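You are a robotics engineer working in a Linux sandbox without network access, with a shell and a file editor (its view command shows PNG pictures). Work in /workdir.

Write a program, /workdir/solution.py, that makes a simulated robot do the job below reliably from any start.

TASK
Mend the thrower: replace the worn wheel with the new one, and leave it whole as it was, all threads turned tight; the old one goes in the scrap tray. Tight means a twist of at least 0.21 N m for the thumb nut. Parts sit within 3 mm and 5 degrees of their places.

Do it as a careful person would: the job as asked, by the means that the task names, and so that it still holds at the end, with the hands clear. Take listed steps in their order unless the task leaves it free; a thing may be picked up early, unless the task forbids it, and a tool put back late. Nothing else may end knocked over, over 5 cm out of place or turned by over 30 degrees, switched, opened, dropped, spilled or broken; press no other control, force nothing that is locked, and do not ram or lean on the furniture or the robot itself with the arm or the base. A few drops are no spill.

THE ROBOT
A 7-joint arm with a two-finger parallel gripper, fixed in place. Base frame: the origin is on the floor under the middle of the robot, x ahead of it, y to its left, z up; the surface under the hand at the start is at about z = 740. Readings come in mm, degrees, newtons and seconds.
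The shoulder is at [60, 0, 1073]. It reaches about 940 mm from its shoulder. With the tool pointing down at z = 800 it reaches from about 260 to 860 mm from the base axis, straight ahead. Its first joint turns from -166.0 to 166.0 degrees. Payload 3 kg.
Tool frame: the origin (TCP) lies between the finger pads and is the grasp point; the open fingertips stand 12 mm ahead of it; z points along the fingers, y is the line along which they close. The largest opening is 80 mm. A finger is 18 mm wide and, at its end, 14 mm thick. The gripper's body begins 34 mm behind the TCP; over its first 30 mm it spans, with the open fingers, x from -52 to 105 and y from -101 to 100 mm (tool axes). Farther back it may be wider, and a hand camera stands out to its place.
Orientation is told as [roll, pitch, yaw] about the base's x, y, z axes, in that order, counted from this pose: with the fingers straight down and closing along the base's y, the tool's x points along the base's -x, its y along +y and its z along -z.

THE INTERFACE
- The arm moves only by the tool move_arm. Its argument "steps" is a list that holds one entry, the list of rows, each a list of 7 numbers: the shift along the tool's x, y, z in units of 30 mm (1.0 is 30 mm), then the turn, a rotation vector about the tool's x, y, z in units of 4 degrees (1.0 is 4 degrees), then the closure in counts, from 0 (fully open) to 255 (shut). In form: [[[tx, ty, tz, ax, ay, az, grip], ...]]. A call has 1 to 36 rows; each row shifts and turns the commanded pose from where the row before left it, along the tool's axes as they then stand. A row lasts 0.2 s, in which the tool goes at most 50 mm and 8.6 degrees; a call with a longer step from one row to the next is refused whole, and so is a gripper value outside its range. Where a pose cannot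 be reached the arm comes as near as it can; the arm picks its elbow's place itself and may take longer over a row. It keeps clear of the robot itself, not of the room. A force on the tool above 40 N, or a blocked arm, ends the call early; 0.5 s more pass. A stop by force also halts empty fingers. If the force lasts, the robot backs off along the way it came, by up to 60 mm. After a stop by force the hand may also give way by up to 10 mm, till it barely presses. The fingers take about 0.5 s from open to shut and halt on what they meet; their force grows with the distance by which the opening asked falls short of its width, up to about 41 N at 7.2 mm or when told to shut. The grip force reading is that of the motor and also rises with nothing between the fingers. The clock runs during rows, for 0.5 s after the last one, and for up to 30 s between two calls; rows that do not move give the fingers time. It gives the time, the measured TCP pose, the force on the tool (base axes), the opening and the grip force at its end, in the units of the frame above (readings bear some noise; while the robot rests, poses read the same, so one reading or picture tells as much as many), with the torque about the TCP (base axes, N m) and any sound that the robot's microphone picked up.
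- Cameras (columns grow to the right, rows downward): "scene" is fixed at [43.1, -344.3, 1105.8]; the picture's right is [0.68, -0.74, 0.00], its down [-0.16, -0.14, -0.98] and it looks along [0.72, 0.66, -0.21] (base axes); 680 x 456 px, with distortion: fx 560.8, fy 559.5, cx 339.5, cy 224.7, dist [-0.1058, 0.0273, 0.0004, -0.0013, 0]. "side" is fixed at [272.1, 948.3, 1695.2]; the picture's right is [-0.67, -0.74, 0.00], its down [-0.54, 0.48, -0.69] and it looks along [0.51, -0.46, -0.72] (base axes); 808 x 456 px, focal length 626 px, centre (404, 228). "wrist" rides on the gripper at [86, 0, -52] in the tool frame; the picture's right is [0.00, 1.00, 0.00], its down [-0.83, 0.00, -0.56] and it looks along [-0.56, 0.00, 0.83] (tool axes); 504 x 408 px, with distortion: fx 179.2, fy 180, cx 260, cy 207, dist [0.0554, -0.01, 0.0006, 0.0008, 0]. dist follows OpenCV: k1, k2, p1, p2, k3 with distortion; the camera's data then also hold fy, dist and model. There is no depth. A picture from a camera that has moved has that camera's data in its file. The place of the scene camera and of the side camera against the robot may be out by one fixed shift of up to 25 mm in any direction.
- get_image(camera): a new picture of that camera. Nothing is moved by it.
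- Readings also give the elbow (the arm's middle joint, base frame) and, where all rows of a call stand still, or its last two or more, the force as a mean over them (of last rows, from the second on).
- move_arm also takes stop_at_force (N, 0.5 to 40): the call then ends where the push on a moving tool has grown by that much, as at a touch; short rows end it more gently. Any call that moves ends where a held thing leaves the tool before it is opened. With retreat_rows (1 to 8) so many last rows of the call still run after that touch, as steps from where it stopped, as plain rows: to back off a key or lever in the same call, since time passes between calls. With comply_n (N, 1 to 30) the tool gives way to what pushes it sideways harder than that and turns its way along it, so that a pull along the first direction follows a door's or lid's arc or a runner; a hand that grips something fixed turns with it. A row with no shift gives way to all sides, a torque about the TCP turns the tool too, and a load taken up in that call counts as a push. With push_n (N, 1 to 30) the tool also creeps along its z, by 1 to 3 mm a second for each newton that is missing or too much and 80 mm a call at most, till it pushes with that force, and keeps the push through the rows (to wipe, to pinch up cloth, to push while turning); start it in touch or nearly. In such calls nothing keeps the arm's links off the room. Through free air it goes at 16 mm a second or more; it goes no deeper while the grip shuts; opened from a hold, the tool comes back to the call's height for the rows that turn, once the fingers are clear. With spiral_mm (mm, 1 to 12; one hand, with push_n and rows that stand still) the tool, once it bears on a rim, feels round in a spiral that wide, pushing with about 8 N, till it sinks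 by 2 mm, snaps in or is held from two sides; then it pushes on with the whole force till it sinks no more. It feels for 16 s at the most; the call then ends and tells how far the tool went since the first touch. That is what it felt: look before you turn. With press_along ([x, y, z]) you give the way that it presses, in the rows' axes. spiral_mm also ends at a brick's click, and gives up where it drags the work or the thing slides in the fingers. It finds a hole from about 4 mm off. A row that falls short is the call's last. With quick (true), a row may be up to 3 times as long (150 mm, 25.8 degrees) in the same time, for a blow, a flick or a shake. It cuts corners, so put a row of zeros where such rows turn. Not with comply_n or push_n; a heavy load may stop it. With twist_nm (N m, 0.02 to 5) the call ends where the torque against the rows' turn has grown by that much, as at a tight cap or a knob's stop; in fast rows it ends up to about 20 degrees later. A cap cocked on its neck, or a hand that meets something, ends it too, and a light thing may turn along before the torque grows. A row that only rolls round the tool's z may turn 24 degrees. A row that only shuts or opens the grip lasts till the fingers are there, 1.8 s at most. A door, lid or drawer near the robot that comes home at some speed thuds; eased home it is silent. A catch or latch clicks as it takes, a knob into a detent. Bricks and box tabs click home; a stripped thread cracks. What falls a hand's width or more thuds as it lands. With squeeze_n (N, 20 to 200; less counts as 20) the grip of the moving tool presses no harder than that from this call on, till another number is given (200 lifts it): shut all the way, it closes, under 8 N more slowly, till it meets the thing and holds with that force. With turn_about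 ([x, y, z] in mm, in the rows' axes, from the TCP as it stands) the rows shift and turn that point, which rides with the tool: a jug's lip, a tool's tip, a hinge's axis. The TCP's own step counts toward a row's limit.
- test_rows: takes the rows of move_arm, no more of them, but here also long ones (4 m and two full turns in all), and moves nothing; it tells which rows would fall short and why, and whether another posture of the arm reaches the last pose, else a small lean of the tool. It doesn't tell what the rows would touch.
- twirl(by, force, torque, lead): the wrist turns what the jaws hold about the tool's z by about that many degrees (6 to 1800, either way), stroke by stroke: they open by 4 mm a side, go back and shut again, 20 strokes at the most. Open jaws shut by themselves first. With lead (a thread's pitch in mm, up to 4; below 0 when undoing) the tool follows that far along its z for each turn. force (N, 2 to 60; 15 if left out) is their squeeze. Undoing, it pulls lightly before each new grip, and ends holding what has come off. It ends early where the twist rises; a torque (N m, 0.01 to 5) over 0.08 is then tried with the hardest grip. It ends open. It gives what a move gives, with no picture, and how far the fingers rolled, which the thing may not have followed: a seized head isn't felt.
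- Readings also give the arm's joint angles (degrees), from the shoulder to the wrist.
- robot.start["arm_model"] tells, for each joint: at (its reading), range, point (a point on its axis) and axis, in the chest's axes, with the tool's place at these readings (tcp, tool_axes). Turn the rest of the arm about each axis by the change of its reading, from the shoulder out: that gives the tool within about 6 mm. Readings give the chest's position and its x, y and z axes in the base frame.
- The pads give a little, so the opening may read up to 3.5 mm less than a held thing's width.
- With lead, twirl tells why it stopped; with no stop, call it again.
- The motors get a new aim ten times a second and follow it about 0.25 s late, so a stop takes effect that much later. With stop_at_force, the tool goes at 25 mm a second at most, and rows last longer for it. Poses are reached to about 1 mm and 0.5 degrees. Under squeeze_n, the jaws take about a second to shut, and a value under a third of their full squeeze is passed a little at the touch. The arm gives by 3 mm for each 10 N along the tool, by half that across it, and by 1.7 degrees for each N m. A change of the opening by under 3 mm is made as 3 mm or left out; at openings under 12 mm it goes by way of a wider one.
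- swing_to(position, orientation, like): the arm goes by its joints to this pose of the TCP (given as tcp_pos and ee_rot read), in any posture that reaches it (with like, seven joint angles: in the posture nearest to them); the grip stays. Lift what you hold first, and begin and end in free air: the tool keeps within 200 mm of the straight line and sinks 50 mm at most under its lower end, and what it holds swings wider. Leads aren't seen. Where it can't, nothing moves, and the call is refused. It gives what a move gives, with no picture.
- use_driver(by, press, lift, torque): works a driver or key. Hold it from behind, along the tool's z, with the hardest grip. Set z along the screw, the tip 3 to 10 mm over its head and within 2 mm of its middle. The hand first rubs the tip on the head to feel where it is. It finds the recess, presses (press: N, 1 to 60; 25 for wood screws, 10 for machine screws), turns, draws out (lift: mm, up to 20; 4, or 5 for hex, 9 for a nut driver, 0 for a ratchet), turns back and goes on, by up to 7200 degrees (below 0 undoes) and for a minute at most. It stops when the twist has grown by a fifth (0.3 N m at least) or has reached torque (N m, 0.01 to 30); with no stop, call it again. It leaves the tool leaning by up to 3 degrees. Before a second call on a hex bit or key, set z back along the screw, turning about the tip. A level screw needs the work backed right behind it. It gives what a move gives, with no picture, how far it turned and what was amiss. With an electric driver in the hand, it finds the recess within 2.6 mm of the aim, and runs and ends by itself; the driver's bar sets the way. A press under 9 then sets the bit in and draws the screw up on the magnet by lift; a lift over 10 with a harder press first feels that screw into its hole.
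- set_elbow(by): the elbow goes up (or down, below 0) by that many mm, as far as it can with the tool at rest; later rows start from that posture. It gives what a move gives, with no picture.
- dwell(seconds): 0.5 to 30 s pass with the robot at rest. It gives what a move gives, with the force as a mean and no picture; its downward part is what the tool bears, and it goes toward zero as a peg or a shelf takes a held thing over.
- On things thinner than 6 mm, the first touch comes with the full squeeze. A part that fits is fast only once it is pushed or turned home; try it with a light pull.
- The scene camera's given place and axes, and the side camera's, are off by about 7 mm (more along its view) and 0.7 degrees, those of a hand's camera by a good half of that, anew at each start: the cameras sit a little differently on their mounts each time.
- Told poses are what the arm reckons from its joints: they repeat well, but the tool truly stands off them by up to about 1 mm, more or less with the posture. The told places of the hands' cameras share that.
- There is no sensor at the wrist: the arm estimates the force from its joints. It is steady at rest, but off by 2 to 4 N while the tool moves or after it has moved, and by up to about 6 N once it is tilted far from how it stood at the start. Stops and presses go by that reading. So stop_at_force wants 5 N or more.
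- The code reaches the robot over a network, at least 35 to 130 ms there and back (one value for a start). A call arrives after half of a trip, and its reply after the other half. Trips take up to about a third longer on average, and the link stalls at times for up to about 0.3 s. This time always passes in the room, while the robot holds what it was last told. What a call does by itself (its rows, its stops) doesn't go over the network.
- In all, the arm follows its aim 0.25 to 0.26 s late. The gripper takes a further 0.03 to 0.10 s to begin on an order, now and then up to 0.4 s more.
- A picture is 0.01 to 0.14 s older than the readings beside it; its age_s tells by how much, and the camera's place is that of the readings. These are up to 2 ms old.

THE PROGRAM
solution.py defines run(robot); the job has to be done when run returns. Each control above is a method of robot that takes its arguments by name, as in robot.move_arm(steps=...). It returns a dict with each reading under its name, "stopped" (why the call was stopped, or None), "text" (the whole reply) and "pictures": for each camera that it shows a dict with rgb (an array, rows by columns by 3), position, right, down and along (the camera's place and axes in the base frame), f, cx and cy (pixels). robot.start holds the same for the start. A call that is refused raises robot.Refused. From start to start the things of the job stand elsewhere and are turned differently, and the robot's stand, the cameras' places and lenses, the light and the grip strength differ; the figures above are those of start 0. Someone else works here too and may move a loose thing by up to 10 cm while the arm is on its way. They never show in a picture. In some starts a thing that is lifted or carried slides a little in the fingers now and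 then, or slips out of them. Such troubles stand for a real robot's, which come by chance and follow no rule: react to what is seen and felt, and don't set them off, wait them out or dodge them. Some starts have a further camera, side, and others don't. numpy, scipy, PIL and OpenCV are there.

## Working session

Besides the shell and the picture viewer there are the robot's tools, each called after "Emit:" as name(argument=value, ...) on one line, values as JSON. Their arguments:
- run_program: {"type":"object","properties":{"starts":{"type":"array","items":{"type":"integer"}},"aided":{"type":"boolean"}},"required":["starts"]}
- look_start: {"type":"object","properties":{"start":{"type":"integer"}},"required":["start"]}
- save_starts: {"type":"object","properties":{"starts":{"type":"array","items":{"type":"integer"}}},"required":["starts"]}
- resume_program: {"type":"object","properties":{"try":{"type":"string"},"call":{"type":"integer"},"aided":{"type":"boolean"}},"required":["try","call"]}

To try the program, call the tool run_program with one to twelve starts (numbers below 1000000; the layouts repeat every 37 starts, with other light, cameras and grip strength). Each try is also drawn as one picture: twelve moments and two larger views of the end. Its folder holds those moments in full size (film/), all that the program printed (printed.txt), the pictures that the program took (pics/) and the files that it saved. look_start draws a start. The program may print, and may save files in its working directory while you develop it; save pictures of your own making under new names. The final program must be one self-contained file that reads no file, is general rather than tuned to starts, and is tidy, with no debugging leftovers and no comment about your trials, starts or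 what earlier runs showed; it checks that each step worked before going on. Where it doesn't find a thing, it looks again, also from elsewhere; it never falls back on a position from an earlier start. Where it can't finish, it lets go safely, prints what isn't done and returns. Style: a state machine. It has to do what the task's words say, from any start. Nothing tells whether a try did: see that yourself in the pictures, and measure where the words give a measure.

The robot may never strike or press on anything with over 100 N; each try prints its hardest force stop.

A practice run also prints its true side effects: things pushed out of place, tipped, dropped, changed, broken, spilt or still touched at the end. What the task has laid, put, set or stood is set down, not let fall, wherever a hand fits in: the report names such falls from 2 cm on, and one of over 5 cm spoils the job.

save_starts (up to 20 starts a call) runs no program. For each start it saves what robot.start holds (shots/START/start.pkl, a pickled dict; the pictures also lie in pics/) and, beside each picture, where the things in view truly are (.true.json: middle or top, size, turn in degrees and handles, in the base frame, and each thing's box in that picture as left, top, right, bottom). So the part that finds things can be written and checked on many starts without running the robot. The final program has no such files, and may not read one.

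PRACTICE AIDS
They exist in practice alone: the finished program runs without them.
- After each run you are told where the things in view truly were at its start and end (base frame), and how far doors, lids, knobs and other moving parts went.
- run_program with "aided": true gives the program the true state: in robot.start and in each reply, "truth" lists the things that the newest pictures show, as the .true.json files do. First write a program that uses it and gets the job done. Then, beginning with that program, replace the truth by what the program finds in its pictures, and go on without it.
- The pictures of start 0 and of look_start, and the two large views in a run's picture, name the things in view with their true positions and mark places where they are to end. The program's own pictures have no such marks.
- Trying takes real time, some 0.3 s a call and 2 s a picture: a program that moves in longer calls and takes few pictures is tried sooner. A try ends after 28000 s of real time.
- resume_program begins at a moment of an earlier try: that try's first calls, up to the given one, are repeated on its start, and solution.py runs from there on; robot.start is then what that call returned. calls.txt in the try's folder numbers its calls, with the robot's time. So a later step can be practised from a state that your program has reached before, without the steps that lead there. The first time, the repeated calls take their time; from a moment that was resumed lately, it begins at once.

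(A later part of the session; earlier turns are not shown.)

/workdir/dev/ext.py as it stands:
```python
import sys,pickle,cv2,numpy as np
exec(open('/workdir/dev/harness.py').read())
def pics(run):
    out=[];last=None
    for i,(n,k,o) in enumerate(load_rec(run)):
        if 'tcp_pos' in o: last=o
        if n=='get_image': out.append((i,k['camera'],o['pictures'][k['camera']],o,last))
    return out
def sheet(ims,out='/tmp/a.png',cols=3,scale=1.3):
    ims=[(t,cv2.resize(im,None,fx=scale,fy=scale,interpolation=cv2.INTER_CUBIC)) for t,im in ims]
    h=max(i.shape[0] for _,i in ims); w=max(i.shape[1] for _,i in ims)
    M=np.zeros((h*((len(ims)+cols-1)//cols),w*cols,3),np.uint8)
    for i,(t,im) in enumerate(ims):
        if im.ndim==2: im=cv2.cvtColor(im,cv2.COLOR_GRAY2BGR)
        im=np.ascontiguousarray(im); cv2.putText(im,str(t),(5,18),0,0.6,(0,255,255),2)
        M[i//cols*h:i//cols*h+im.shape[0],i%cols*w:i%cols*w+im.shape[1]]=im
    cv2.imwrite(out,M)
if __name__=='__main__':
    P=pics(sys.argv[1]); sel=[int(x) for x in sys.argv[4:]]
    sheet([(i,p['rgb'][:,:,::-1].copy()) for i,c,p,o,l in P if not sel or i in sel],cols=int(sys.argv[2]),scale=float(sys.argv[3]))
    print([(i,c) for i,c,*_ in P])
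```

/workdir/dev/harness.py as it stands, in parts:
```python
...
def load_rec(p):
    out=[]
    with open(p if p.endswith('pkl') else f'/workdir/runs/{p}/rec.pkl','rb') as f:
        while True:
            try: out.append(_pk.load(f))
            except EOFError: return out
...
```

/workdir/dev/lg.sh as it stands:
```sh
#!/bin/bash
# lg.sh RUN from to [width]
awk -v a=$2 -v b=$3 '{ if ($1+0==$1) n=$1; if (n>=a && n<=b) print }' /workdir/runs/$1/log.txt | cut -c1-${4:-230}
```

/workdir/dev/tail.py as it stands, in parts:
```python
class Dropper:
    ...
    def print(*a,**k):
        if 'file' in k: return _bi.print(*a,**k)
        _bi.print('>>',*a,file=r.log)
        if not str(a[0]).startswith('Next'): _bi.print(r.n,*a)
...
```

Emit:
run_program(starts=[150,151,153,155,156,157,159,160,161,162], aided=true)

```text
start 150: the program ran to its end; ended at 825 s after 327 calls; force stops 0; side effects: none; picture: runs/027_start150/film.png
truly, at the start (base frame, mm): drive wheel middle [600.0, 457.0, 809.0], turned -90.0 degrees; new wheel middle [624.0, 135.0, 754.0], turned 54.0 degrees; blue hood middle [625.0, 400.0, 831.0], turned -90.0 degrees; thumb nut middle [681.0, 472.0, 867.0], turned -90.0 degrees; thumb nut middle [681.0, 328.0, 867.0], turned -90.0 degrees; worn wheel middle [600.0, 343.0, 809.0], turned -90.0 degrees; thrower scrap top [715.0, -20.0, 744.0], turned -90.0 degrees
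truly, at the end (base frame, mm): new wheel middle [600.0, 343.0, 809.0], turned -149.0 degrees; blue hood middle [626.0, 400.0, 831.0], turned -90.0 degrees; thumb nut middle [681.0, 472.0, 867.0], turned -84.0 degrees; thumb nut middle [681.0, 328.0, 867.0], turned 79.0 degrees; worn wheel middle [718.0, -19.0, 758.0], turned -91.0 degrees; thrower scrap top [715.0, -20.0, 744.0], turned -90.0 degrees; ball thrower leaflet middle [882.0, 721.0, 873.0], turned -95.0 degrees
27 The new wheel is upright on the table, with room round it, tilted by 0 degrees.
148 INJECTED new [619. 176. 904.]
  STOP 148 fit_wheel/bring_over_seat/travel/cross/glide stopped: the held thing left the tool; the commanded pose is now the measured one
148 That did not work: the arm was stopped: the held thing left the tool.
161 The new wheel is upright on the table, with room round it, tilted by 0 degrees.
273 A thumb nut is tight at 0.33 N m.
316 A thumb nut is tight at 0.41 N m.
326 The thrower is mended.
326 thrower (array([624.9 , 400.05, 856.1 ]), 0.77) mount [-1.15 -0.2   3.04  0.15  0.56 -0.52] clock [668. 417. 958.] 326

start 151: the program ran to its end; ended at 1008 s after 369 calls; force stops 0; side effects: none; picture: runs/027_start151/film.png
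truly, at the start (base frame, mm): drive wheel middle [600.0, 557.0, 809.0], turned -90.0 degrees; new wheel middle [776.0, 350.0, 754.0], turned -10.0 degrees; blue hood middle [625.0, 500.0, 831.0], turned -90.0 degrees; thumb nut middle [681.0, 572.0, 867.0], turned -90.0 degrees; thumb nut middle [681.0, 428.0, 867.0], turned -90.0 degrees; thrower scrap top [644.0, 287.0, 744.0], turned -89.0 degrees; scrap tray middle [644.0, 287.0, 755.0], turned -89.0 degrees
truly, at the end (base frame, mm): new wheel middle [600.0, 443.0, 809.0], turned 149.0 degrees; blue hood middle [625.0, 500.0, 831.0], turned -90.0 degrees; thumb nut middle [681.0, 572.0, 867.0], turned -118.0 degrees; thumb nut middle [681.0, 428.0, 867.0], turned 57.0 degrees; worn wheel middle [645.0, 288.0, 758.0], turned -90.0 degrees; thrower scrap top [645.0, 287.0, 744.0], turned -89.0 degrees; scrap tray middle [645.0, 287.0, 755.0], turned -89.0 degrees
27 The new wheel is upright on the table, with room round it, tilted by 0 degrees.
170 INJECTED new [436. 310. 901.]
  STOP 170 fit_wheel/fetch/park/travel/cross/glide stopped: the held thing left the tool; the commanded pose is now the measured one
170 That did not work: the arm was stopped: the held thing left the tool.
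183 The new wheel is upright on the table, with room round it, tilted by 0 degrees.
290 A thumb nut is tight at 0.50 N m.
358 A thumb nut is tight at 0.63 N m.
368 The thrower is mended.
368 thrower (array([625.38, 500.01, 855.1 ]), 0.29) mount [ 1.22  3.71  4.72 -0.06  0.56 -0.4 ] clock [662. 514. 957.] 368

start 153: the program ran to its end; ended at 563 s after 242 calls; force stops 0; side effects: thrower hood on the floor; thrower nut0 on the floor; picture: runs/027_start153/film.png
truly, at the start (base frame, mm): drive wheel middle [600.0, 457.0, 809.0], turned -90.0 degrees; new wheel middle [730.0, 201.0, 754.0], turned 67.0 degrees; blue hood middle [625.0, 400.0, 831.0], turned -90.0 degrees; thumb nut middle [681.0, 472.0, 867.0], turned -90.0 degrees; thumb nut middle [681.0, 328.0, 867.0], turned -90.0 degrees; thrower scrap top [715.0, -20.0, 744.0], turned -90.0 degrees
truly, at the end (base frame, mm): drive wheel middle [600.0, 457.0, 809.0], turned -90.0 degrees; brass spacer middle [600.0, 458.0, 827.0], turned -90.0 degrees; new wheel middle [600.0, 343.0, 809.0], turned 89.0 degrees; brass spacer middle [600.0, 343.0, 827.0], turned -101.0 degrees; blue hood middle [247.0, 629.0, 50.0], turned -131.0 degrees; shaft cap middle [600.0, 457.0, 839.0], turned -90.0 degrees; shaft cap middle [600.0, 343.0, 839.0], turned -90.0 degrees; thumb nut middle [947.0, 1325.0, 17.0], turned -177.0 degrees; thumb nut middle [440.0, 407.0, 752.0], turned -127.0 degrees; worn wheel middle [715.0, -21.0, 758.0], turned -91.0 degrees; thrower scrap top [716.0, -20.0, 744.0], turned -90.0 degrees; ball thrower leaflet middle [877.0, 678.0, 873.0], turned -81.0 degrees
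27 The new wheel is upright on the table, with room round it, tilted by 0 degrees.
205 INJECTED hood [610. 402. 935.]
  STOP 205 fit_hood/carry_hood/travel/cross/glide stopped: the held thing left the tool; the commanded pose is now the measured one
205 That did not work: the arm was stopped: the held thing left the tool.
219 That did not work: the arm fell short of its goal.
221 That did not work: the arm fell short of its goal.
223 That did not work: the arm fell short of its goal.
225 That did not work: the arm fell short of its goal.
227 That did not work: the arm fell short of its goal.
229 That did not work: the arm fell short of its goal.
231 That did not work: the arm fell short of its goal.
241 Not done: put the hood back; turn the thumb nuts tight; check the finished work.
241 thrower (array([625.08, 401.16, 855.4 ]), 0.51) mount [-2.45 -0.31 -1.49 -0.68 -0.   -0.73] clock [ 642.  384. 1048.] 241

start 155: the program ran to its end; ended at 1974 s after 773 calls; force stops 0; side effects: none; picture: runs/027_start155/film.png
truly, at the start (base frame, mm): drive wheel middle [650.0, 457.0, 809.0], turned -90.0 degrees; new wheel middle [613.0, 61.0, 754.0], turned -126.0 degrees; blue hood middle [675.0, 400.0, 831.0], turned -90.0 degrees; thumb nut middle [731.0, 472.0, 867.0], turned -90.0 degrees; thumb nut middle [731.0, 328.0, 867.0], turned -90.0 degrees; worn wheel middle [650.0, 343.0, 809.0], turned -90.0 degrees; thrower scrap top [765.0, 202.0, 744.0], turned -167.0 degrees
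truly, at the end (base frame, mm): new wheel middle [650.0, 343.0, 809.0], turned 90.0 degrees; blue hood middle [675.0, 400.0, 831.0], turned -90.0 degrees; thumb nut middle [731.0, 472.0, 867.0], turned -68.0 degrees; thumb nut middle [731.0, 328.0, 867.0], turned -171.0 degrees; worn wheel middle [764.0, 200.0, 758.0], turned -20.0 degrees; thrower scrap top [766.0, 202.0, 744.0], turned -167.0 degrees; scrap tray middle [766.0, 202.0, 755.0], turned -167.0 degrees; ball thrower leaflet middle [963.0, 716.0, 873.0], turned -88.0 degrees
e table, with room round it, tilted by 0 degrees.
  STOP 172 fit_wheel/bring_over_seat/travel/cross/glide stopped in row 4: the held thing left the tool; the commanded pose is now the measured one
172 That did not work: the arm was stopped in row 4: the held thing left the tool.
185 The new wheel is upright on the table, with room round it, tilted by 0 degrees.
191 Another look is needed: the hand does not hold the new wheel.
204 The new wheel is found somewhere else, tilted by 0 degrees.
296 INJECTED nut [483. 408. 889.]
  STOP 296 _on/start_nut/bring_over_seat/travel/cross/glide stopped: the held thing left the tool; the commanded pose is now the measured one
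296 That did not work: the arm was stopped: the held thing left the tool.
309 The thumb nut is found somewhere else, tilted by 180 degrees.
335 The thumb nut is found somewhere else, tilted by 180 degrees.
362 The thumb nut is found somewhere else, tilted by 65 degrees.
  STOP 369 screw_on/start_nut/fetch/park/travel/cross/glide stopped in row 18: the held thing left the tool; the commanded pose is now the measured one
369 That did not work: the arm was stopped in row 18: the held thing left the tool.
381 The thumb nut is found somewhere else, tilted by 180 degrees.
407 The thumb nut is found somewhere else, tilted by 65 degrees.
432 The thumb nut is found somewhere else, tilted by 90 degrees.
  STOP 441 ew_on/start_nut/fetch/park/travel/approach/creep stopped in row 1: the held thing left the tool; the commanded pose is now the measured one
441 That did not work: the arm was stopped in row 1: the held thing left the tool.
453 The thumb nut is found somewhere else, tilted by 180 degrees.
479 The thumb nut is found somewhere else, tilted by 65 degrees.
504 The thumb nut is found somewhere else, tilted by 90 degrees.
530 The thumb nut is found somewhere else, tilted by 90 degrees.
556 The thumb nut is found somewhere else, tilted by 65 degrees.
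582 The thumb nut is found somewhere else, tilted by 90 degrees.
608 The thumb nut is found somewhere else, tilted by 90 degrees.
634 The thumb nut is found somewhere else, tilted by 65 degrees.
649 That did not work: the thumb nut will not stand upright.
662 The thumb nut is upright on the table, with room round it, tilted by 0 degrees.
697 A thumb nut is tight at 0.39 N m.
762 A thumb nut is tight at 0.49 N m.
772 The thrower is mended.
772 thrower (array([674.83, 399.48, 855.  ]), -0.53) mount [ 1.95  1.55 -0.76  0.28 -0.49  0.22] clock [721. 416. 956.] 772

start 156: the program ran to its end; ended at 1360 s after 516 calls; force stops 0; side effects: none; picture: runs/027_start156/film.png
truly, at the start (base frame, mm): new wheel middle [577.0, 279.0, 754.0], turned 95.0 degrees; blue hood middle [625.0, 500.0, 831.0], turned -90.0 degrees; thumb nut middle [681.0, 572.0, 867.0], turned -90.0 degrees; thumb nut middle [681.0, 428.0, 867.0], turned -90.0 degrees; thrower scrap top [715.0, 80.0, 744.0], turned -90.0 degrees
truly, at the end (base frame, mm): new wheel middle [600.0, 442.0, 809.0], turned 91.0 degrees; blue hood middle [626.0, 500.0, 831.0], turned -90.0 degrees; thumb nut middle [681.0, 572.0, 867.0], turned 166.0 degrees; thumb nut middle [681.0, 428.0, 867.0], turned 2.0 degrees; thrower scrap top [714.0, 80.0, 744.0], turned -90.0 degrees
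27 The new wheel is upright on the table, with room round it, tilted by 0 degrees.
42 INJECTED nut [681. 427. 904.]
  STOP 42 undo_nuts/unscrew/lift_nut/lift/approach/creep stopped: the held thing left the tool; the commanded pose is now the measured one
42 That did not work: the arm was stopped: the held thing left the tool.
52 The thumb nut is found somewhere else, tilted by 0 degrees.
59 INJECTED nut [647. 436. 918.]
  STOP 59 undo_nuts/put_aside/park/travel/cross/glide stopped: the held thing left the tool; the commanded pose is now the measured one
59 That did not work: the arm was stopped: the held thing left the tool.
69 The thumb nut is found somewhere else, tilted by 180 degrees.
79 The thumb nut is found somewhere else, tilted by 180 degrees.
103 The thumb nut is found somewhere else, tilted by 65 degrees.
129 The thumb nut is found somewhere else, tilted by 65 degrees.
248 INJECTED worn [717.  79. 901.]
  STOP 248 scrap_wheel/travel/cross/glide stopped: the held thing left the tool; the commanded pose is now the measured one
248 That did not work: the arm was stopped: the held thing left the tool.
261 The worn wheel is found somewhere else, tilted by 0 degrees.
360 The thumb nut is found somewhere else, tilted by 0 degrees.
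397 A thumb nut is tight at 0.57 N m.
411 INJECTED nut [504. 428. 917.]
  STOP 411 _on/start_nut/bring_over_seat/travel/cross/glide stopped: the held thing left the tool; the commanded pose is now the measured one
411 That did not work: the arm was stopped: the held thing left the tool.
424 The thumb nut is found somewhere else, tilted by 65 degrees.
502 A thumb nut is tight at 0.61 N m.
512 The thrower is mended.
512 thrower (array([625.39, 499.69, 855.1 ]), 0.17) mount [ 5.72 -0.06 -0.53 -0.58  0.05 -0.03] clock [661. 514. 957.] 512

start 157: the program ran to its end; ended at 1048 s after 378 calls; force stops 0; side effects: none; picture: runs/027_start157/film.png
truly, at the start (base frame, mm): drive wheel middle [650.0, 457.0, 809.0], turned -90.0 degrees; new wheel middle [644.0, 95.0, 754.0], turned -5.0 degrees; blue hood middle [675.0, 400.0, 831.0], turned -90.0 degrees; thumb nut middle [731.0, 472.0, 867.0], turned -90.0 degrees; thumb nut middle [731.0, 328.0, 867.0], turned -90.0 degrees; thrower scrap top [765.0, -20.0, 744.0], turned -90.0 degrees
truly, at the end (base frame, mm): new wheel middle [650.0, 343.0, 809.0], turned 29.0 degrees; blue hood middle [676.0, 400.0, 831.0], turned -90.0 degrees; thumb nut middle [731.0, 472.0, 867.0], turned -116.0 degrees; thumb nut middle [731.0, 328.0, 867.0], turned 67.0 degrees; worn wheel middle [767.0, -20.0, 758.0], turned -90.0 degrees; thrower scrap top [766.0, -20.0, 744.0], turned -90.0 degrees; ball thrower leaflet middle [949.0, 701.0, 873.0], turned -111.0 degrees
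27 The new wheel is upright on the table, with room round it, tilted by 0 degrees.
167 INJECTED new [651. 342. 901.]
  STOP 167 fit_wheel/bring_over_seat/travel/cross/glide stopped: the held thing left the tool; the commanded pose is now the measured one
167 That did not work: the arm was stopped: the held thing left the tool.
180 The new wheel is upright on the table, with room round it, tilted by 0 degrees.
242 INJECTED hood [524. 201. 975.]
  STOP 242 fit_hood/carry_hood/travel/cross/glide stopped: the held thing left the tool; the commanded pose is now the measured one
242 That did not work: the arm was stopped: the held thing left the tool.
303 A thumb nut is tight at 0.51 N m.
366 A thumb nut is tight at 0.35 N m.
376 The thrower is mended.
376 thrower (array([675.27, 399.92, 854.6 ]), 0.41) mount [-1.05 -0.44  3.03  0.05  0.29 -0.34] clock [719. 417. 955.] 376

start 159: the program ran to its end; ended at 887 s after 377 calls; force stops 0; side effects: none; picture: runs/027_start159/film.png
truly, at the start (base frame, mm): drive wheel middle [600.0, 407.0, 809.0], turned -90.0 degrees; new wheel middle [475.0, 61.0, 754.0], turned -134.0 degrees; blue hood middle [625.0, 350.0, 831.0], turned -90.0 degrees; thumb nut middle [681.0, 422.0, 867.0], turned -90.0 degrees; thumb nut middle [681.0, 278.0, 867.0], turned -90.0 degrees; thrower scrap top [694.0, 148.0, 744.0], turned 82.0 degrees
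truly, at the end (base frame, mm): new wheel middle [600.0, 293.0, 809.0], turned -150.0 degrees; blue hood middle [625.0, 350.0, 831.0], turned -90.0 degrees; thumb nut middle [681.0, 422.0, 867.0], turned -99.0 degrees; thumb nut middle [681.0, 278.0, 867.0], turned 58.0 degrees; worn wheel middle [694.0, 149.0, 758.0], turned -105.0 degrees; thrower scrap top [695.0, 148.0, 744.0], turned 82.0 degrees; scrap tray middle [695.0, 148.0, 755.0], turned 82.0 degrees; ball thrower leaflet middle [908.0, 581.0, 873.0], turned -83.0 degrees
27 The new wheel is upright on the table, with room round it, tilted by 0 degrees.
  STOP 132 scrap_wheel/travel/cross/glide stopped in row 5: the held thing left the tool; the commanded pose is now the measured one
132 That did not work: the arm was stopped in row 5: the held thing left the tool.
144 The worn wheel is found somewhere else, tilted by 174 degrees.
  STOP 167 scrap_wheel/travel/cross/glide stopped in row 4: the held thing left the tool; the commanded pose is now the measured one
167 That did not work: the arm was stopped in row 4: the held thing left the tool.
180 The worn wheel is upright on the table, with room round it, tilted by 0 degrees.
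223 INJECTED spacer [396. 260. 848.]
  STOP 223 fit_spacer/bring_over_seat/travel/cross/glide stopped: the held thing left the tool; the commanded pose is now the measured one
223 That did not work: the arm was stopped: the held thing left the tool.
236 The spacer is upright on the table, with room round it, tilted by 0 degrees.
325 A thumb nut is tight at 0.54 N m.
366 A thumb nut is tight at 0.54 N m.
376 The thrower is mended.
376 thrower (array([624.73, 350.06, 855.3 ]), 0.04) mount [ 0.11  0.78 -1.62 -0.37  0.48 -0.1 ] clock [670. 366. 957.] 376

start 160: the program ran to its end; ended at 834 s after 353 calls; force stops 0; side effects: none; picture: runs/027_start160/film.png
truly, at the start (base frame, mm): new wheel middle [536.0, 182.0, 754.0], turned -10.0 degrees; brass spacer middle [600.0, 343.0, 827.0], turned -90.0 degrees; blue hood middle [625.0, 400.0, 831.0], turned -90.0 degrees; thumb nut middle [681.0, 472.0, 867.0], turned -90.0 degrees; thumb nut middle [681.0, 328.0, 867.0], turned -90.0 degrees; worn wheel middle [600.0, 343.0, 809.0], turned -90.0 degrees; thrower scrap top [715.0, -20.0, 744.0], turned -90.0 degrees
truly, at the end (base frame, mm): new wheel middle [600.0, 343.0, 809.0], turned -30.0 degrees; brass spacer middle [600.0, 343.0, 827.0], turned 157.0 degrees; blue hood middle [626.0, 401.0, 831.0], turned -90.0 degrees; thumb nut middle [681.0, 472.0, 867.0], turned -85.0 degrees; thumb nut middle [681.0, 328.0, 867.0], turned 65.0 degrees; worn wheel middle [716.0, -19.0, 758.0], turned -90.0 degrees; thrower scrap top [716.0, -20.0, 744.0], turned -90.0 degrees; ball thrower leaflet middle [931.0, 711.0, 873.0], turned -93.0 degrees
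27 The new wheel is upright on the table, with room round it, tilted by 0 degrees.
166 INJECTED spacer [497. 347. 902.]
  STOP 166 fit_spacer/bring_over_seat/travel/cross/glide stopped: the held thing left the tool; the commanded pose is now the measured one
166 That did not work: the arm was stopped: the held thing left the tool.
179 The spacer is found somewhere else, tilted by 0 degrees.
201 Another look is needed: the hand does not hold the spacer.
214 The spacer is found somewhere else, tilted by 0 degrees.
300 A thumb nut is tight at 0.39 N m.
342 A thumb nut is tight at 0.59 N m.
352 The thrower is mended.
352 thrower (array([624.55, 401.05, 856.1 ]), -0.05) mount [-3.86 -0.02  1.93  0.12 -0.26  0.13] clock [669. 418. 957.] 352

start 161: the program ran to its end; ended at 730 s after 300 calls; force stops 0; side effects: none; picture: runs/027_start161/film.png
truly, at the start (base frame, mm): new wheel middle [570.0, 32.0, 754.0], turned -121.0 degrees; brass spacer middle [650.0, 243.0, 827.0], turned -90.0 degrees; blue hood middle [675.0, 300.0, 831.0], turned -90.0 degrees; thumb nut middle [731.0, 372.0, 867.0], turned -90.0 degrees; thumb nut middle [731.0, 228.0, 867.0], turned -90.0 degrees; worn wheel middle [650.0, 243.0, 809.0], turned -90.0 degrees; thrower scrap top [765.0, -120.0, 744.0], turned -90.0 degrees
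truly, at the end (base frame, mm): new wheel middle [650.0, 243.0, 809.0], turned -90.0 degrees; brass spacer middle [650.0, 243.0, 827.0], turned -108.0 degrees; blue hood middle [676.0, 300.0, 831.0], turned -90.0 degrees; thumb nut middle [731.0, 372.0, 867.0], turned -90.0 degrees; thumb nut middle [731.0, 228.0, 867.0], turned 50.0 degrees; worn wheel middle [766.0, -121.0, 758.0], turned -90.0 degrees; thrower scrap top [765.0, -120.0, 744.0], turned -90.0 degrees; ball thrower leaflet middle [1002.0, 563.0, 873.0], turned -87.0 degrees
27 The new wheel is upright on the table, with room round it, tilted by 0 degrees.
249 A thumb nut is tight at 0.51 N m.
290 A thumb nut is tight at 0.65 N m.
300 The thrower is mended.
300 thrower (array([674.28, 300.41, 854.7 ]), 0.16) mount [ 0.43  1.21  9.26 -0.27  0.15 -0.32] clock [721. 314. 956.] 300

start 162: the program ran to its end; ended at 1266 s after 474 calls; force stops 0; side effects: none; picture: runs/027_start162/film.png
truly, at the start (base frame, mm): drive wheel middle [700.0, 407.0, 809.0], turned -90.0 degrees; brass spacer middle [700.0, 407.0, 827.0], turned -90.0 degrees; new wheel middle [694.0, 29.0, 754.0], turned 160.0 degrees; blue hood middle [725.0, 350.0, 831.0], turned -90.0 degrees; thumb nut middle [781.0, 422.0, 867.0], turned -90.0 degrees; thumb nut middle [781.0, 278.0, 867.0], turned -90.0 degrees; thrower scrap top [815.0, -70.0, 744.0], turned -90.0 degrees
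truly, at the end (base frame, mm): drive wheel middle [700.0, 407.0, 809.0], turned -90.0 degrees; brass spacer middle [700.0, 407.0, 827.0], turned -90.0 degrees; new wheel middle [700.0, 293.0, 809.0], turned 150.0 degrees; blue hood middle [726.0, 350.0, 831.0], turned -90.0 degrees; thumb nut middle [781.0, 422.0, 867.0], turned -66.0 degrees; thumb nut middle [781.0, 278.0, 867.0], turned -86.0 degrees; worn wheel middle [816.0, -69.0, 758.0], turned -90.0 degrees; thrower scrap top [816.0, -70.0, 744.0], turned -90.0 degrees; ball thrower leaflet middle [986.0, 734.0, 873.0], turned -87.0 degrees
28 The new wheel is upright on the table, with room round it, tilted by 0 degrees.
48 INJECTED nut [663. 309. 918.]
  STOP 48 undo_nuts/put_aside/park/travel/cross/glide stopped: the held thing left the tool; the commanded pose is now the measured one
48 That did not work: the arm was stopped: the held thing left the tool.
58 The thumb nut is found somewhere else, tilted by 0 degrees.
127 INJECTED hood [573. 151. 975.]
  STOP 127 ift_hood/park_hood/carry_hood/travel/cross/glide stopped: the held thing left the tool; the commanded pose is now the measured one
127 That did not work: the arm was stopped: the held thing left the tool.
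232 The spacer is found somewhere else, tilted by 0 degrees.
294 INJECTED nut [609. 323. 917.]
  STOP 294 _on/start_nut/bring_over_seat/travel/cross/glide stopped: the held thing left the tool; the commanded pose is now the measured one
294 That did not work: the arm was stopped: the held thing left the tool.
307 The thumb nut is found somewhere else, tilted by 180 degrees.
333 The thumb nut is found somewhere else, tilted by 65 degrees.
359 The thumb nut is upright on the table, with room round it, tilted by 0 degrees.
394 A thumb nut is tight at 0.57 N m.
461 A thumb nut is tight at 0.61 N m.
471 The thrower is mended.
471 thrower (array([725.07, 350.91, 855.1 ]), 0.58) mount [ 1.39  2.62 -1.83  0.33  0.35 -0.24] clock [765. 361. 957.] 471
```

```bash
cd /workdir/dev; ./lg.sh 027_start153 198 224 260; ./lg.sh 027_start153 230 242 200
```

```text
198 fit_hood/take_hood/travel/cross/glide 473.6 2 p 455.7 82.2 885.8 r 0.0 -0.1 90.6 F 0.9 -1.5 0.7 Mz 0.06 op 39.8 0.1  
199 fit_hood/take_hood/approach/creep 476.6 12 p 456.3 81.6 825.7 r 0.0 -0.1 90.6 F -0.8 -1.4 1.6 Mz -0.01 op 39.8 0.1 stop=12.0  
200 fit_hood/take_hood/set_gap 477.8 1 p 455.8 82.0 825.6 r 0.0 -0.2 90.6 F -0.5 -1.3 1.3 Mz 0.0 op 15.0 37.0 sque=200  
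201 fit_hood/take_hood/approach/creep 484.4 30 p 456.5 81.3 973.7 r 0.0 -0.2 90.6 F -1.2 -2.7 -4.6 Mz -0.17 op 15.0 37.0 stop=25  
202 fit_hood/carry_hood/held_hood/look PIC blue hood [471.0, 81.0, 936.0] y-89 t0
203 fit_hood/carry_hood/travel/cross/glide 489.1 18 p 609.3 402.1 973.1 r 0.0 -0.2 90.6 F -2.0 -4.5 -2.0 Mz -0.24 op 15.0 37.5  
204 fit_hood/carry_hood/held_hood/look PIC blue hood [624.0, 401.0, 936.0] y-89 t0
>> INJECTED hood [610. 402. 935.]
205 fit_hood/carry_hood/travel/cross/glide 491.9 5 p 610.4 401.6 935.4 r 0.2 0.2 90.1 F -1.8 -1.3 0.0 Mz -0.03 op 0.0 27.6 stopped: the held thing left the tool 
>> That did not work: the arm was stopped: the held thing left the tool.
>> Next: put the hood back.
206 recover/free_hand/set_gap 492.9 1 p 610.4 401.6 935.4 r 0.2 0.2 90.1 F -1.8 -1.3 0.0 Mz -0.03 op 14.0 0.1 sque=200  
207 recover/free_hand/rise 495.1 8 p 610.1 401.8 1020.5 r 0.2 0.2 90.1 F -1.4 -1.7 -0.8 Mz -0.32 op 14.0 0.0  
208 search/look_down_on/look_from/travel/cross/glide 497.3 8 p 633.9 419.4 1080.2 r 0.0 -0.1 36.0 F 0.3 -1.8 0.2 Mz -0.07 op 79.8 0.0  
209 d/locate_hood/search/look_down_on/look_from/look PIC blue hood [674.0, 397.0, 847.0] y-90 t20
210 e_hood/look_down_on/look_from/travel/cross/glide 498.9 4 p 702.8 411.5 1020.4 r 0.0 0.0 32.8 F -1.4 -0.7 2.3 Mz -0.19 op 79.8 0.1  
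211 fit_hood/locate_hood/look_down_on/look_from/look PIC 
212 fit_hood/take_hood/travel/cross/glide 502.5 9 p 673.3 379.2 972.0 r 20.0 -0.2 90.8 F -2.1 -2.0 -0.9 Mz -0.14 op 39.8 0.1  
213 fit_hood/take_hood/look PIC 
214 fit_hood/take_hood/travel/cross/glide 504.0 3 p 677.8 387.3 945.2 r 19.9 -0.3 90.7 F 0.4 -2.6 2.3 Mz -0.23 op 39.8 0.2  
215 fit_hood/take_hood/approach/creep 507.0 12 p 674.6 398.1 889.1 r 19.9 -0.3 90.8 F -1.4 -1.6 2.5 Mz -0.06 op 39.8 0.0 stop=12.0  
216 fit_hood/take_hood/set_gap 508.0 1 p 674.2 398.0 889.2 r 20.0 -0.2 90.6 F -1.8 -1.7 2.7 Mz -0.2 op 15.0 37.3 sque=200  
217 fit_hood/take_hood/approach/creep 512.2 18 p 674.6 397.7 974.7 r 19.9 -0.2 90.8 F 0.6 -1.2 -3.3 Mz -0.08 op 15.0 37.4 stop=25  
218 fit_hood/carry_hood/held_hood/look PIC blue hood [675.0, 397.0, 932.0] y-89 t20
219 fit_hood/carry_hood/travel/cross/glide 513.7 7 p 673.3 396.9 989.8 r 19.8 -0.3 90.7 F 0.7 -2.6 -2.0 Mz -0.14 op 15.0 36.9  
>> That did not work: the arm fell short of its goal.
>> Next: put the hood back.
220 recover/park_hood/carry_hood/held_hood/look PIC blue hood [674.0, 396.0, 947.0] y-89 t20
221 recover/park_hood/carry_hood/travel/cross/glide 515.0 21 p 673.3 397.1 991.9 r 19.8 -0.4 90.7 F 0.0 -2.1 -3.4 Mz -0.22 op 15.0 37.2  
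>> That did not work: the arm fell short of its goal.
>> Next: put the hood back.
222 recover/park_hood/carry_hood/held_hood/look PIC blue hood [674.0, 396.0, 950.0] y-89 t20
223 recover/park_hood/carry_hood/travel/cross/glide 516.3 21 p 673.6 395.9 992.9 r 19.8 -0.3 90.7 F 0.0 -2.4 -3.7 Mz -0.26 op 15.0 36.8  
>> That did not work: the arm fell short of its goal.
>> Next: put the hood back.
224 recover/park_hood/carry_hood/held_hood/look PIC blue hood [674.0, 395.0, 951.0] y-89 t20
230 recover/park_hood/carry_hood/held_hood/look PIC blue hood [675.0, 394.0, 951.0] y-89 t20
231 recover/park_hood/carry_hood/travel/cross/glide 522.6 23 p 675.3 394.8 991.8 r 19.6 -0.5 90.7 F -0.6 -3.0 -2.4 Mz -0.23 op 15.0 36.7  
>> That did not work: the arm fell short of its goal.
232 e_up/recover/park_hood/carry_hood/held_hood/look PIC blue hood [676.0, 394.0, 950.0] y-89 t20
233 /recover/park_hood/carry_hood/travel/cross/glide 524.1 23 p 675.8 394.5 989.9 r 19.6 -0.4 90.7 F -1.6 -4.5 -2.8 Mz -0.18 op 15.0 37.2  
234 give_up/touch_down/creep 531.9 36 p 637.4 389.4 1073.3 r 19.7 -0.4 90.7 F -0.2 -2.6 -4.5 Mz -0.16 op 15.0 37.0 stop=7.0  
235 give_up/touch_down/creep 539.7 36 p 597.8 385.1 1155.9 r 19.8 -0.3 90.8 F 0.3 -1.8 -3.4 Mz -0.08 op 15.0 36.6 stop=7.0  
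236 give_up/touch_down/creep 547.5 36 p 559.0 380.5 1238.6 r 19.8 -0.4 90.8 F 0.5 -0.9 -5.3 Mz -0.14 op 15.0 37.2 stop=7.0  
237 give_up/touch_down/creep 553.1 36 p 531.9 377.0 1289.5 r 19.5 -0.6 90.6 F -0.8 -2.7 -1.5 Mz -0.15 op 15.0 37.6 stop=7.0  
238 give_up/touch_down/creep 555.1 36 p 524.8 375.2 1299.4 r 19.4 -0.7 90.6 F 0.3 -3.7 -2.2 Mz -0.14 op 15.0 36.8 stop=7.0  
239 give_up/touch_down/creep 556.7 10 p 519.4 373.6 1307.3 r 19.3 -0.8 90.5 F -0.8 -3.1 -3.7 Mz -0.14 op 15.0 37.0 stop=7.0  
240 give_up/free_hand/set_gap 557.7 1 p 519.4 373.6 1307.4 r 19.3 -0.9 90.5 F -0.5 -3.2 -0.5 Mz -0.15 op 29.0 0.0 sque=200  thud, thud
241 give_up/free_hand/rise 563.3 25 p 642.0 384.1 1047.5 r 19.3 -0.9 90.5 F 0.4 -2.6 0.1 Mz -0.15 op 29.0 0.0  thud, thud, thud, thud
>> Not done: put the hood back; turn the thumb nuts tight; check the finished work.
>> thrower (array([625.08, 401.16, 855.4 ]), 0.51) mount [-2.45 -0.31 -1.49 -0.68 -0.   -0.73] clock [ 642.  384. 1048.] 241
```

View /workdir/runs/027_start153/film.png

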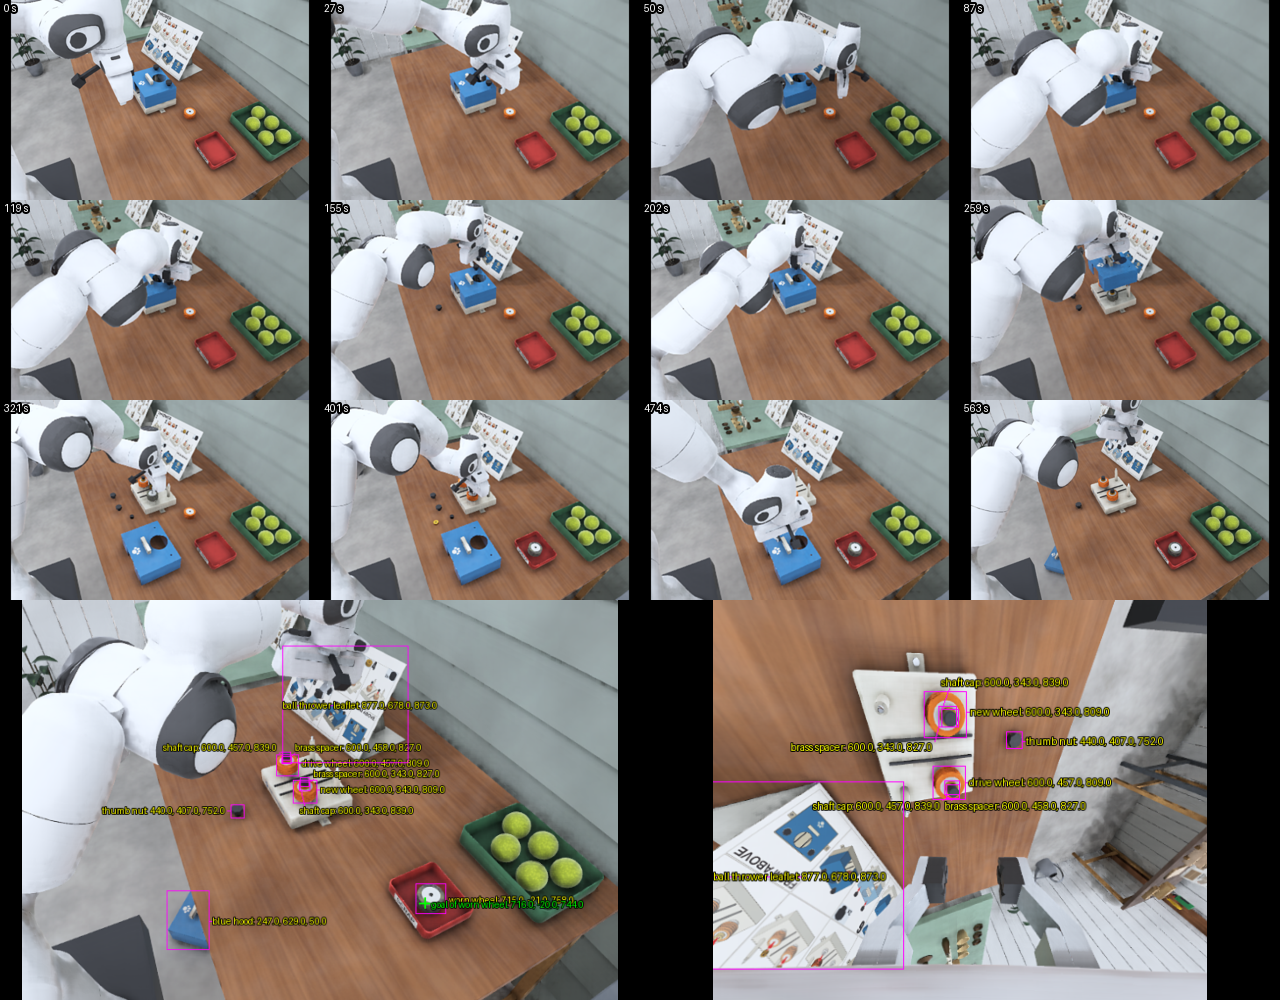

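```bash
cd /workdir/dev; python - <<'EOF'
from ext import load_rec
import re,glob,collections,numpy as np
R=load_rec('027_start153')
for c in (219,221,234,241):
    o=R[c][2]; print(c,len(R[c][1]['steps'][0]),np.round(np.array(R[c][1]['steps'][0])[:8,:3]*30,1).tolist(),[k for k in o],o['stopped'],'|',o['text'].replace('\n',' | ')[:900].split('chest position')[0][:0], [l for l in o['text'].split('\n') if 'reach' in l or 'short' in l])
C=collections.Counter()
for d in glob.glob('../runs/02[1-7]_*/rec.pkl'):
    for n,k,o in load_rec(d):
        if 'text' in o:
            for l in o['text'].split('\n'):
                if 'reach' in l or 'short' in l: C[re.sub(r'-?\d+\.?\d*','N',l)]+=1
for k,v in C.items(): print(v,k)
EOF
```

```text
219 7 [[-0.2, 7.6, -21.0], [-0.2, 7.6, -21.0], [0.0, 0.0, 0.0], [-1.3, 19.7, 7.2], [-1.2, 20.4, 4.9], [-1.1, 20.8, 2.5], [0.0, 0.0, 0.0]] ['stopped', 'text', 'clock', 'tcp_pos', 'ee_rot', 'wrist_force', 'moment', 'opening', 'grasp_force', 'joint angles', 'elbow', 'out of reach, approached as far as the arm can', "joints allow a turn about the tool's z of", 'chest position', 'chest axes', 'truth', 'pictures'] None |  ['out of reach, approached as far as the arm can: row 1 (row 1: the arm is stretched; short by 7.0 mm and 0.0 degrees)']
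221 21 [[0.0, 0.2, -29.3], [0.0, 0.0, 0.0], [17.6, 12.1, 0.1], [17.6, 12.1, -0.1], [17.6, 12.1, -0.3], [17.6, 12.0, -0.6], [17.6, 12.0, -0.8], [17.6, 12.0, -1.0]] ['stopped', 'text', 'clock', 'tcp_pos', 'ee_rot', 'wrist_force', 'moment', 'opening', 'grasp_force', 'joint angles', 'elbow', 'out of reach, approached as far as the arm can', "joints allow a turn about the tool's z of", 'chest position', 'chest axes', 'truth', 'pictures'] None |  ['out of reach, approached as far as the arm can: row 1 (row 1: the arm is stretched; short by 27.0 mm and 0.0 degrees)']
234 36 [[0.1, 1.8, -1.8], [0.1, 1.8, -1.8], [0.1, 1.8, -1.8], [0.1, 1.8, -1.8], [0.1, 1.8, -1.8], [0.1, 1.8, -1.8], [0.1, 1.8, -1.8], [0.1, 1.8, -1.8]] ['stopped', 'text', 'clock', 'tcp_pos', 'ee_rot', 'wrist_force', 'moment', 'opening', 'grasp_force', 'joint angles', 'elbow', "joints allow a turn about the tool's z of", 'chest position', 'chest axes', 'truth', 'pictures'] None |  []
241 25 [[-0.3, -8.1, 8.2], [-0.3, -8.1, 8.2], [-0.3, -8.1, 8.2], [-0.3, -8.1, 8.2], [-0.3, -8.1, 8.2], [-0.3, -8.1, 8.2], [-0.3, -8.1, 8.2], [-0.3, -8.1, 8.2]] ['stopped', 'text', 'clock', 'tcp_pos', 'ee_rot', 'wrist_force', 'moment', 'opening', 'grasp_force', 'joint angles', 'elbow', "joints allow a turn about the tool's z of", 'chest position', 'chest axes', 'heard', 'truth', 'pictures'] None |  []
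1 out of reach, approached as far as the arm can: row N (row N: joint N, N at its end (N is at the shoulder); short by N mm and N degrees)
13 out of reach, approached as far as the arm can: row N (row N: the arm is stretched; short by N mm and N degrees)
```

```bash
cd /workdir/dev; python - <<'EOF'
from ext import load_rec
import re,glob,collections,numpy as np
for d in sorted(glob.glob('../runs/02[0-7]_*/rec.pkl')):
    if 'start153' in d: continue
    L={int(l.split()[0]):l for l in open(d.replace('rec.pkl','log.txt')) if l[0].isdigit()}
    for i,(n,k,o) in enumerate(load_rec(d)):
        for kk,v in o.items():
            if 'out of reach' in kk: print(d[8:-8],v,'||',L[i][:125])
EOF
./lg.sh 027_start155 186 204 200 | grep -v examine;  ./lg.sh 027_start160 194 214 200 | grep -v examine
```

```text
021_start25 row 3 (row 3: joint 3, 7 at its end (1 is at the shoulder); short by 0.0 mm and 0.0 degrees) || 422 it_nuts/screw_on/start_nut/slip_on/feel_for_hole 1007.9 3 p 735.3 472.9 880.6 r 0.3 21.0 -132.6 F -0.9 -0.9 10.4 Mz 0.28 
024_start0 row 2 (row 2: the arm is stretched; short by 19.0 mm and 0.0 degrees) || 203 scrap_wheel 546.1 4 p 681.2 398.0 902.0 r 0.0 21.6 -2.9 F 0.0 -1.2 1.4 Mz -0.22 op 25.9 0.1  thud

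024_start0 row 4 (row 4: the arm is stretched; short by 14.0 mm and 0.0 degrees) || 534 scrap_wheel 1198.8 4 p 733.8 413.7 900.2 r -0.2 11.7 100.6 F 0.4 -0.6 -0.3 Mz -0.25 op 30.4 0.0  thud

186 fit_wheel/fetch/pick_up/travel/cross/glide 524.1 6 p 611.4 62.5 901.0 r 0.1 -0.2 130.0 F 0.4 -0.6 -3.6 Mz 0.25 op 74.0 0.0  
187 fit_wheel/fetch/pick_up/travel/approach/creep 527.7 15 p 611.8 63.1 827.7 r 0.1 -0.2 130.0 F 1.3 1.6 -2.6 Mz 0.29 op 74.0 0.0 stop=12.0  
188 fit_wheel/fetch/pick_up/sees/look PIC 
189 fit_wheel/fetch/pick_up/take/approach/creep 528.7 1 p 612.4 62.5 827.7 r 0.1 -0.2 130.0 F 1.3 1.5 -2.6 Mz 0.26 op 74.0 0.0 stop=12.0  
190 fit_wheel/fetch/pick_up/take/approach/creep 532.1 14 p 612.4 62.7 763.2 r 0.1 -0.2 130.0 F -1.4 0.4 -1.8 Mz 0.22 op 74.0 0.1 stop=12.0  
191 fit_wheel/fetch/pick_up/take/set_gap 533.3 1 p 612.5 62.8 763.3 r 0.1 -0.2 130.0 F -1.3 0.6 -1.8 Mz 0.21 op 0.0 26.4 sque=200  
>> Another look is needed: the hand does not hold the new wheel.
192 fit_wheel/fetch/pick_up/free_hand/set_gap 534.3 1 p 612.5 62.8 763.3 r 0.1 -0.2 130.0 F -1.4 0.6 -1.8 Mz 0.22 op 14.0 0.2 sque=200  
193 fit_wheel/fetch/pick_up/free_hand/rise 537.3 12 p 612.2 62.8 901.9 r 0.1 -0.2 130.0 F -0.7 1.4 -2.8 Mz 0.07 op 14.0 0.0  
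194 search/look_down_on/look_from/travel/cross/glide 541.1 16 p 642.1 66.1 962.3 r 0.0 0.0 6.3 F -0.8 0.3 -2.9 Mz 0.14 op 80.0 0.0  
195 ick_up/locate/search/look_down_on/look_from/look PIC new wheel [687.0, 79.0, 754.0] y-131 t0
>> The new wheel is found somewhere else, tilted by 0 degrees.
194 fit_spacer/fetch/park/set_down 466.4 2 p 534.5 212.8 820.0 r 0.3 -0.2 60.1 F -1.2 -0.1 -0.1 Mz 0.01 op 41.0 0.1  
195 fit_spacer/fetch/park/sees/look PIC brass spacer [536.0, 214.0, 744.0] y-57 t0
196 fit_spacer/fetch/pick_up/travel/cross/glide 468.5 6 p 536.7 216.7 902.2 r 0.3 -0.1 60.1 F 0.8 -0.6 -0.8 Mz 0.15 op 41.0 0.0  
197 fit_spacer/fetch/pick_up/travel/approach/creep 472.5 17 p 536.5 216.9 818.7 r 0.3 -0.2 60.1 F 0.4 0.1 0.8 Mz 0.08 op 41.0 0.0 stop=12.0  
198 fit_spacer/fetch/pick_up/sees/look PIC 
199 fit_spacer/fetch/pick_up/take/approach/creep 473.5 1 p 537.3 216.2 818.9 r 0.3 -0.2 60.1 F -0.1 0.3 0.4 Mz 0.06 op 41.0 0.0 stop=12.0  
200 fit_spacer/fetch/pick_up/take/approach/creep 476.9 14 p 536.8 216.3 754.6 r 0.3 -0.2 60.1 F 0.8 0.2 0.6 Mz 0.04 op 41.0 0.1 stop=12.0  
201 fit_spacer/fetch/pick_up/take/set_gap 477.8 1 p 536.7 216.3 754.6 r 0.3 -0.2 60.1 F 0.7 0.0 0.3 Mz 0.04 op 0.0 23.8 sque=200  
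>> Another look is needed: the hand does not hold the spacer.
202 fit_spacer/fetch/pick_up/free_hand/set_gap 478.8 1 p 536.7 216.3 754.6 r 0.3 -0.2 60.1 F 0.8 0.0 0.3 Mz 0.03 op 14.0 0.0 sque=200  
203 fit_spacer/fetch/pick_up/free_hand/rise 482.0 13 p 536.6 216.2 902.4 r 0.3 -0.2 60.1 F -0.5 -0.4 -2.4 Mz 0.01 op 14.0 0.0  
204 search/look_down_on/look_from/travel/cross/glide 483.8 6 p 564.3 229.0 963.0 r 0.2 0.0 24.3 F -1.2 -0.5 -0.4 Mz -0.07 op 79.9 0.1  
205 ick_up/locate/search/look_down_on/look_from/look PIC brass spacer [475.0, 189.0, 744.0] y-55 t0
>> The spacer is found somewhere else, tilted by 0 degrees.
```

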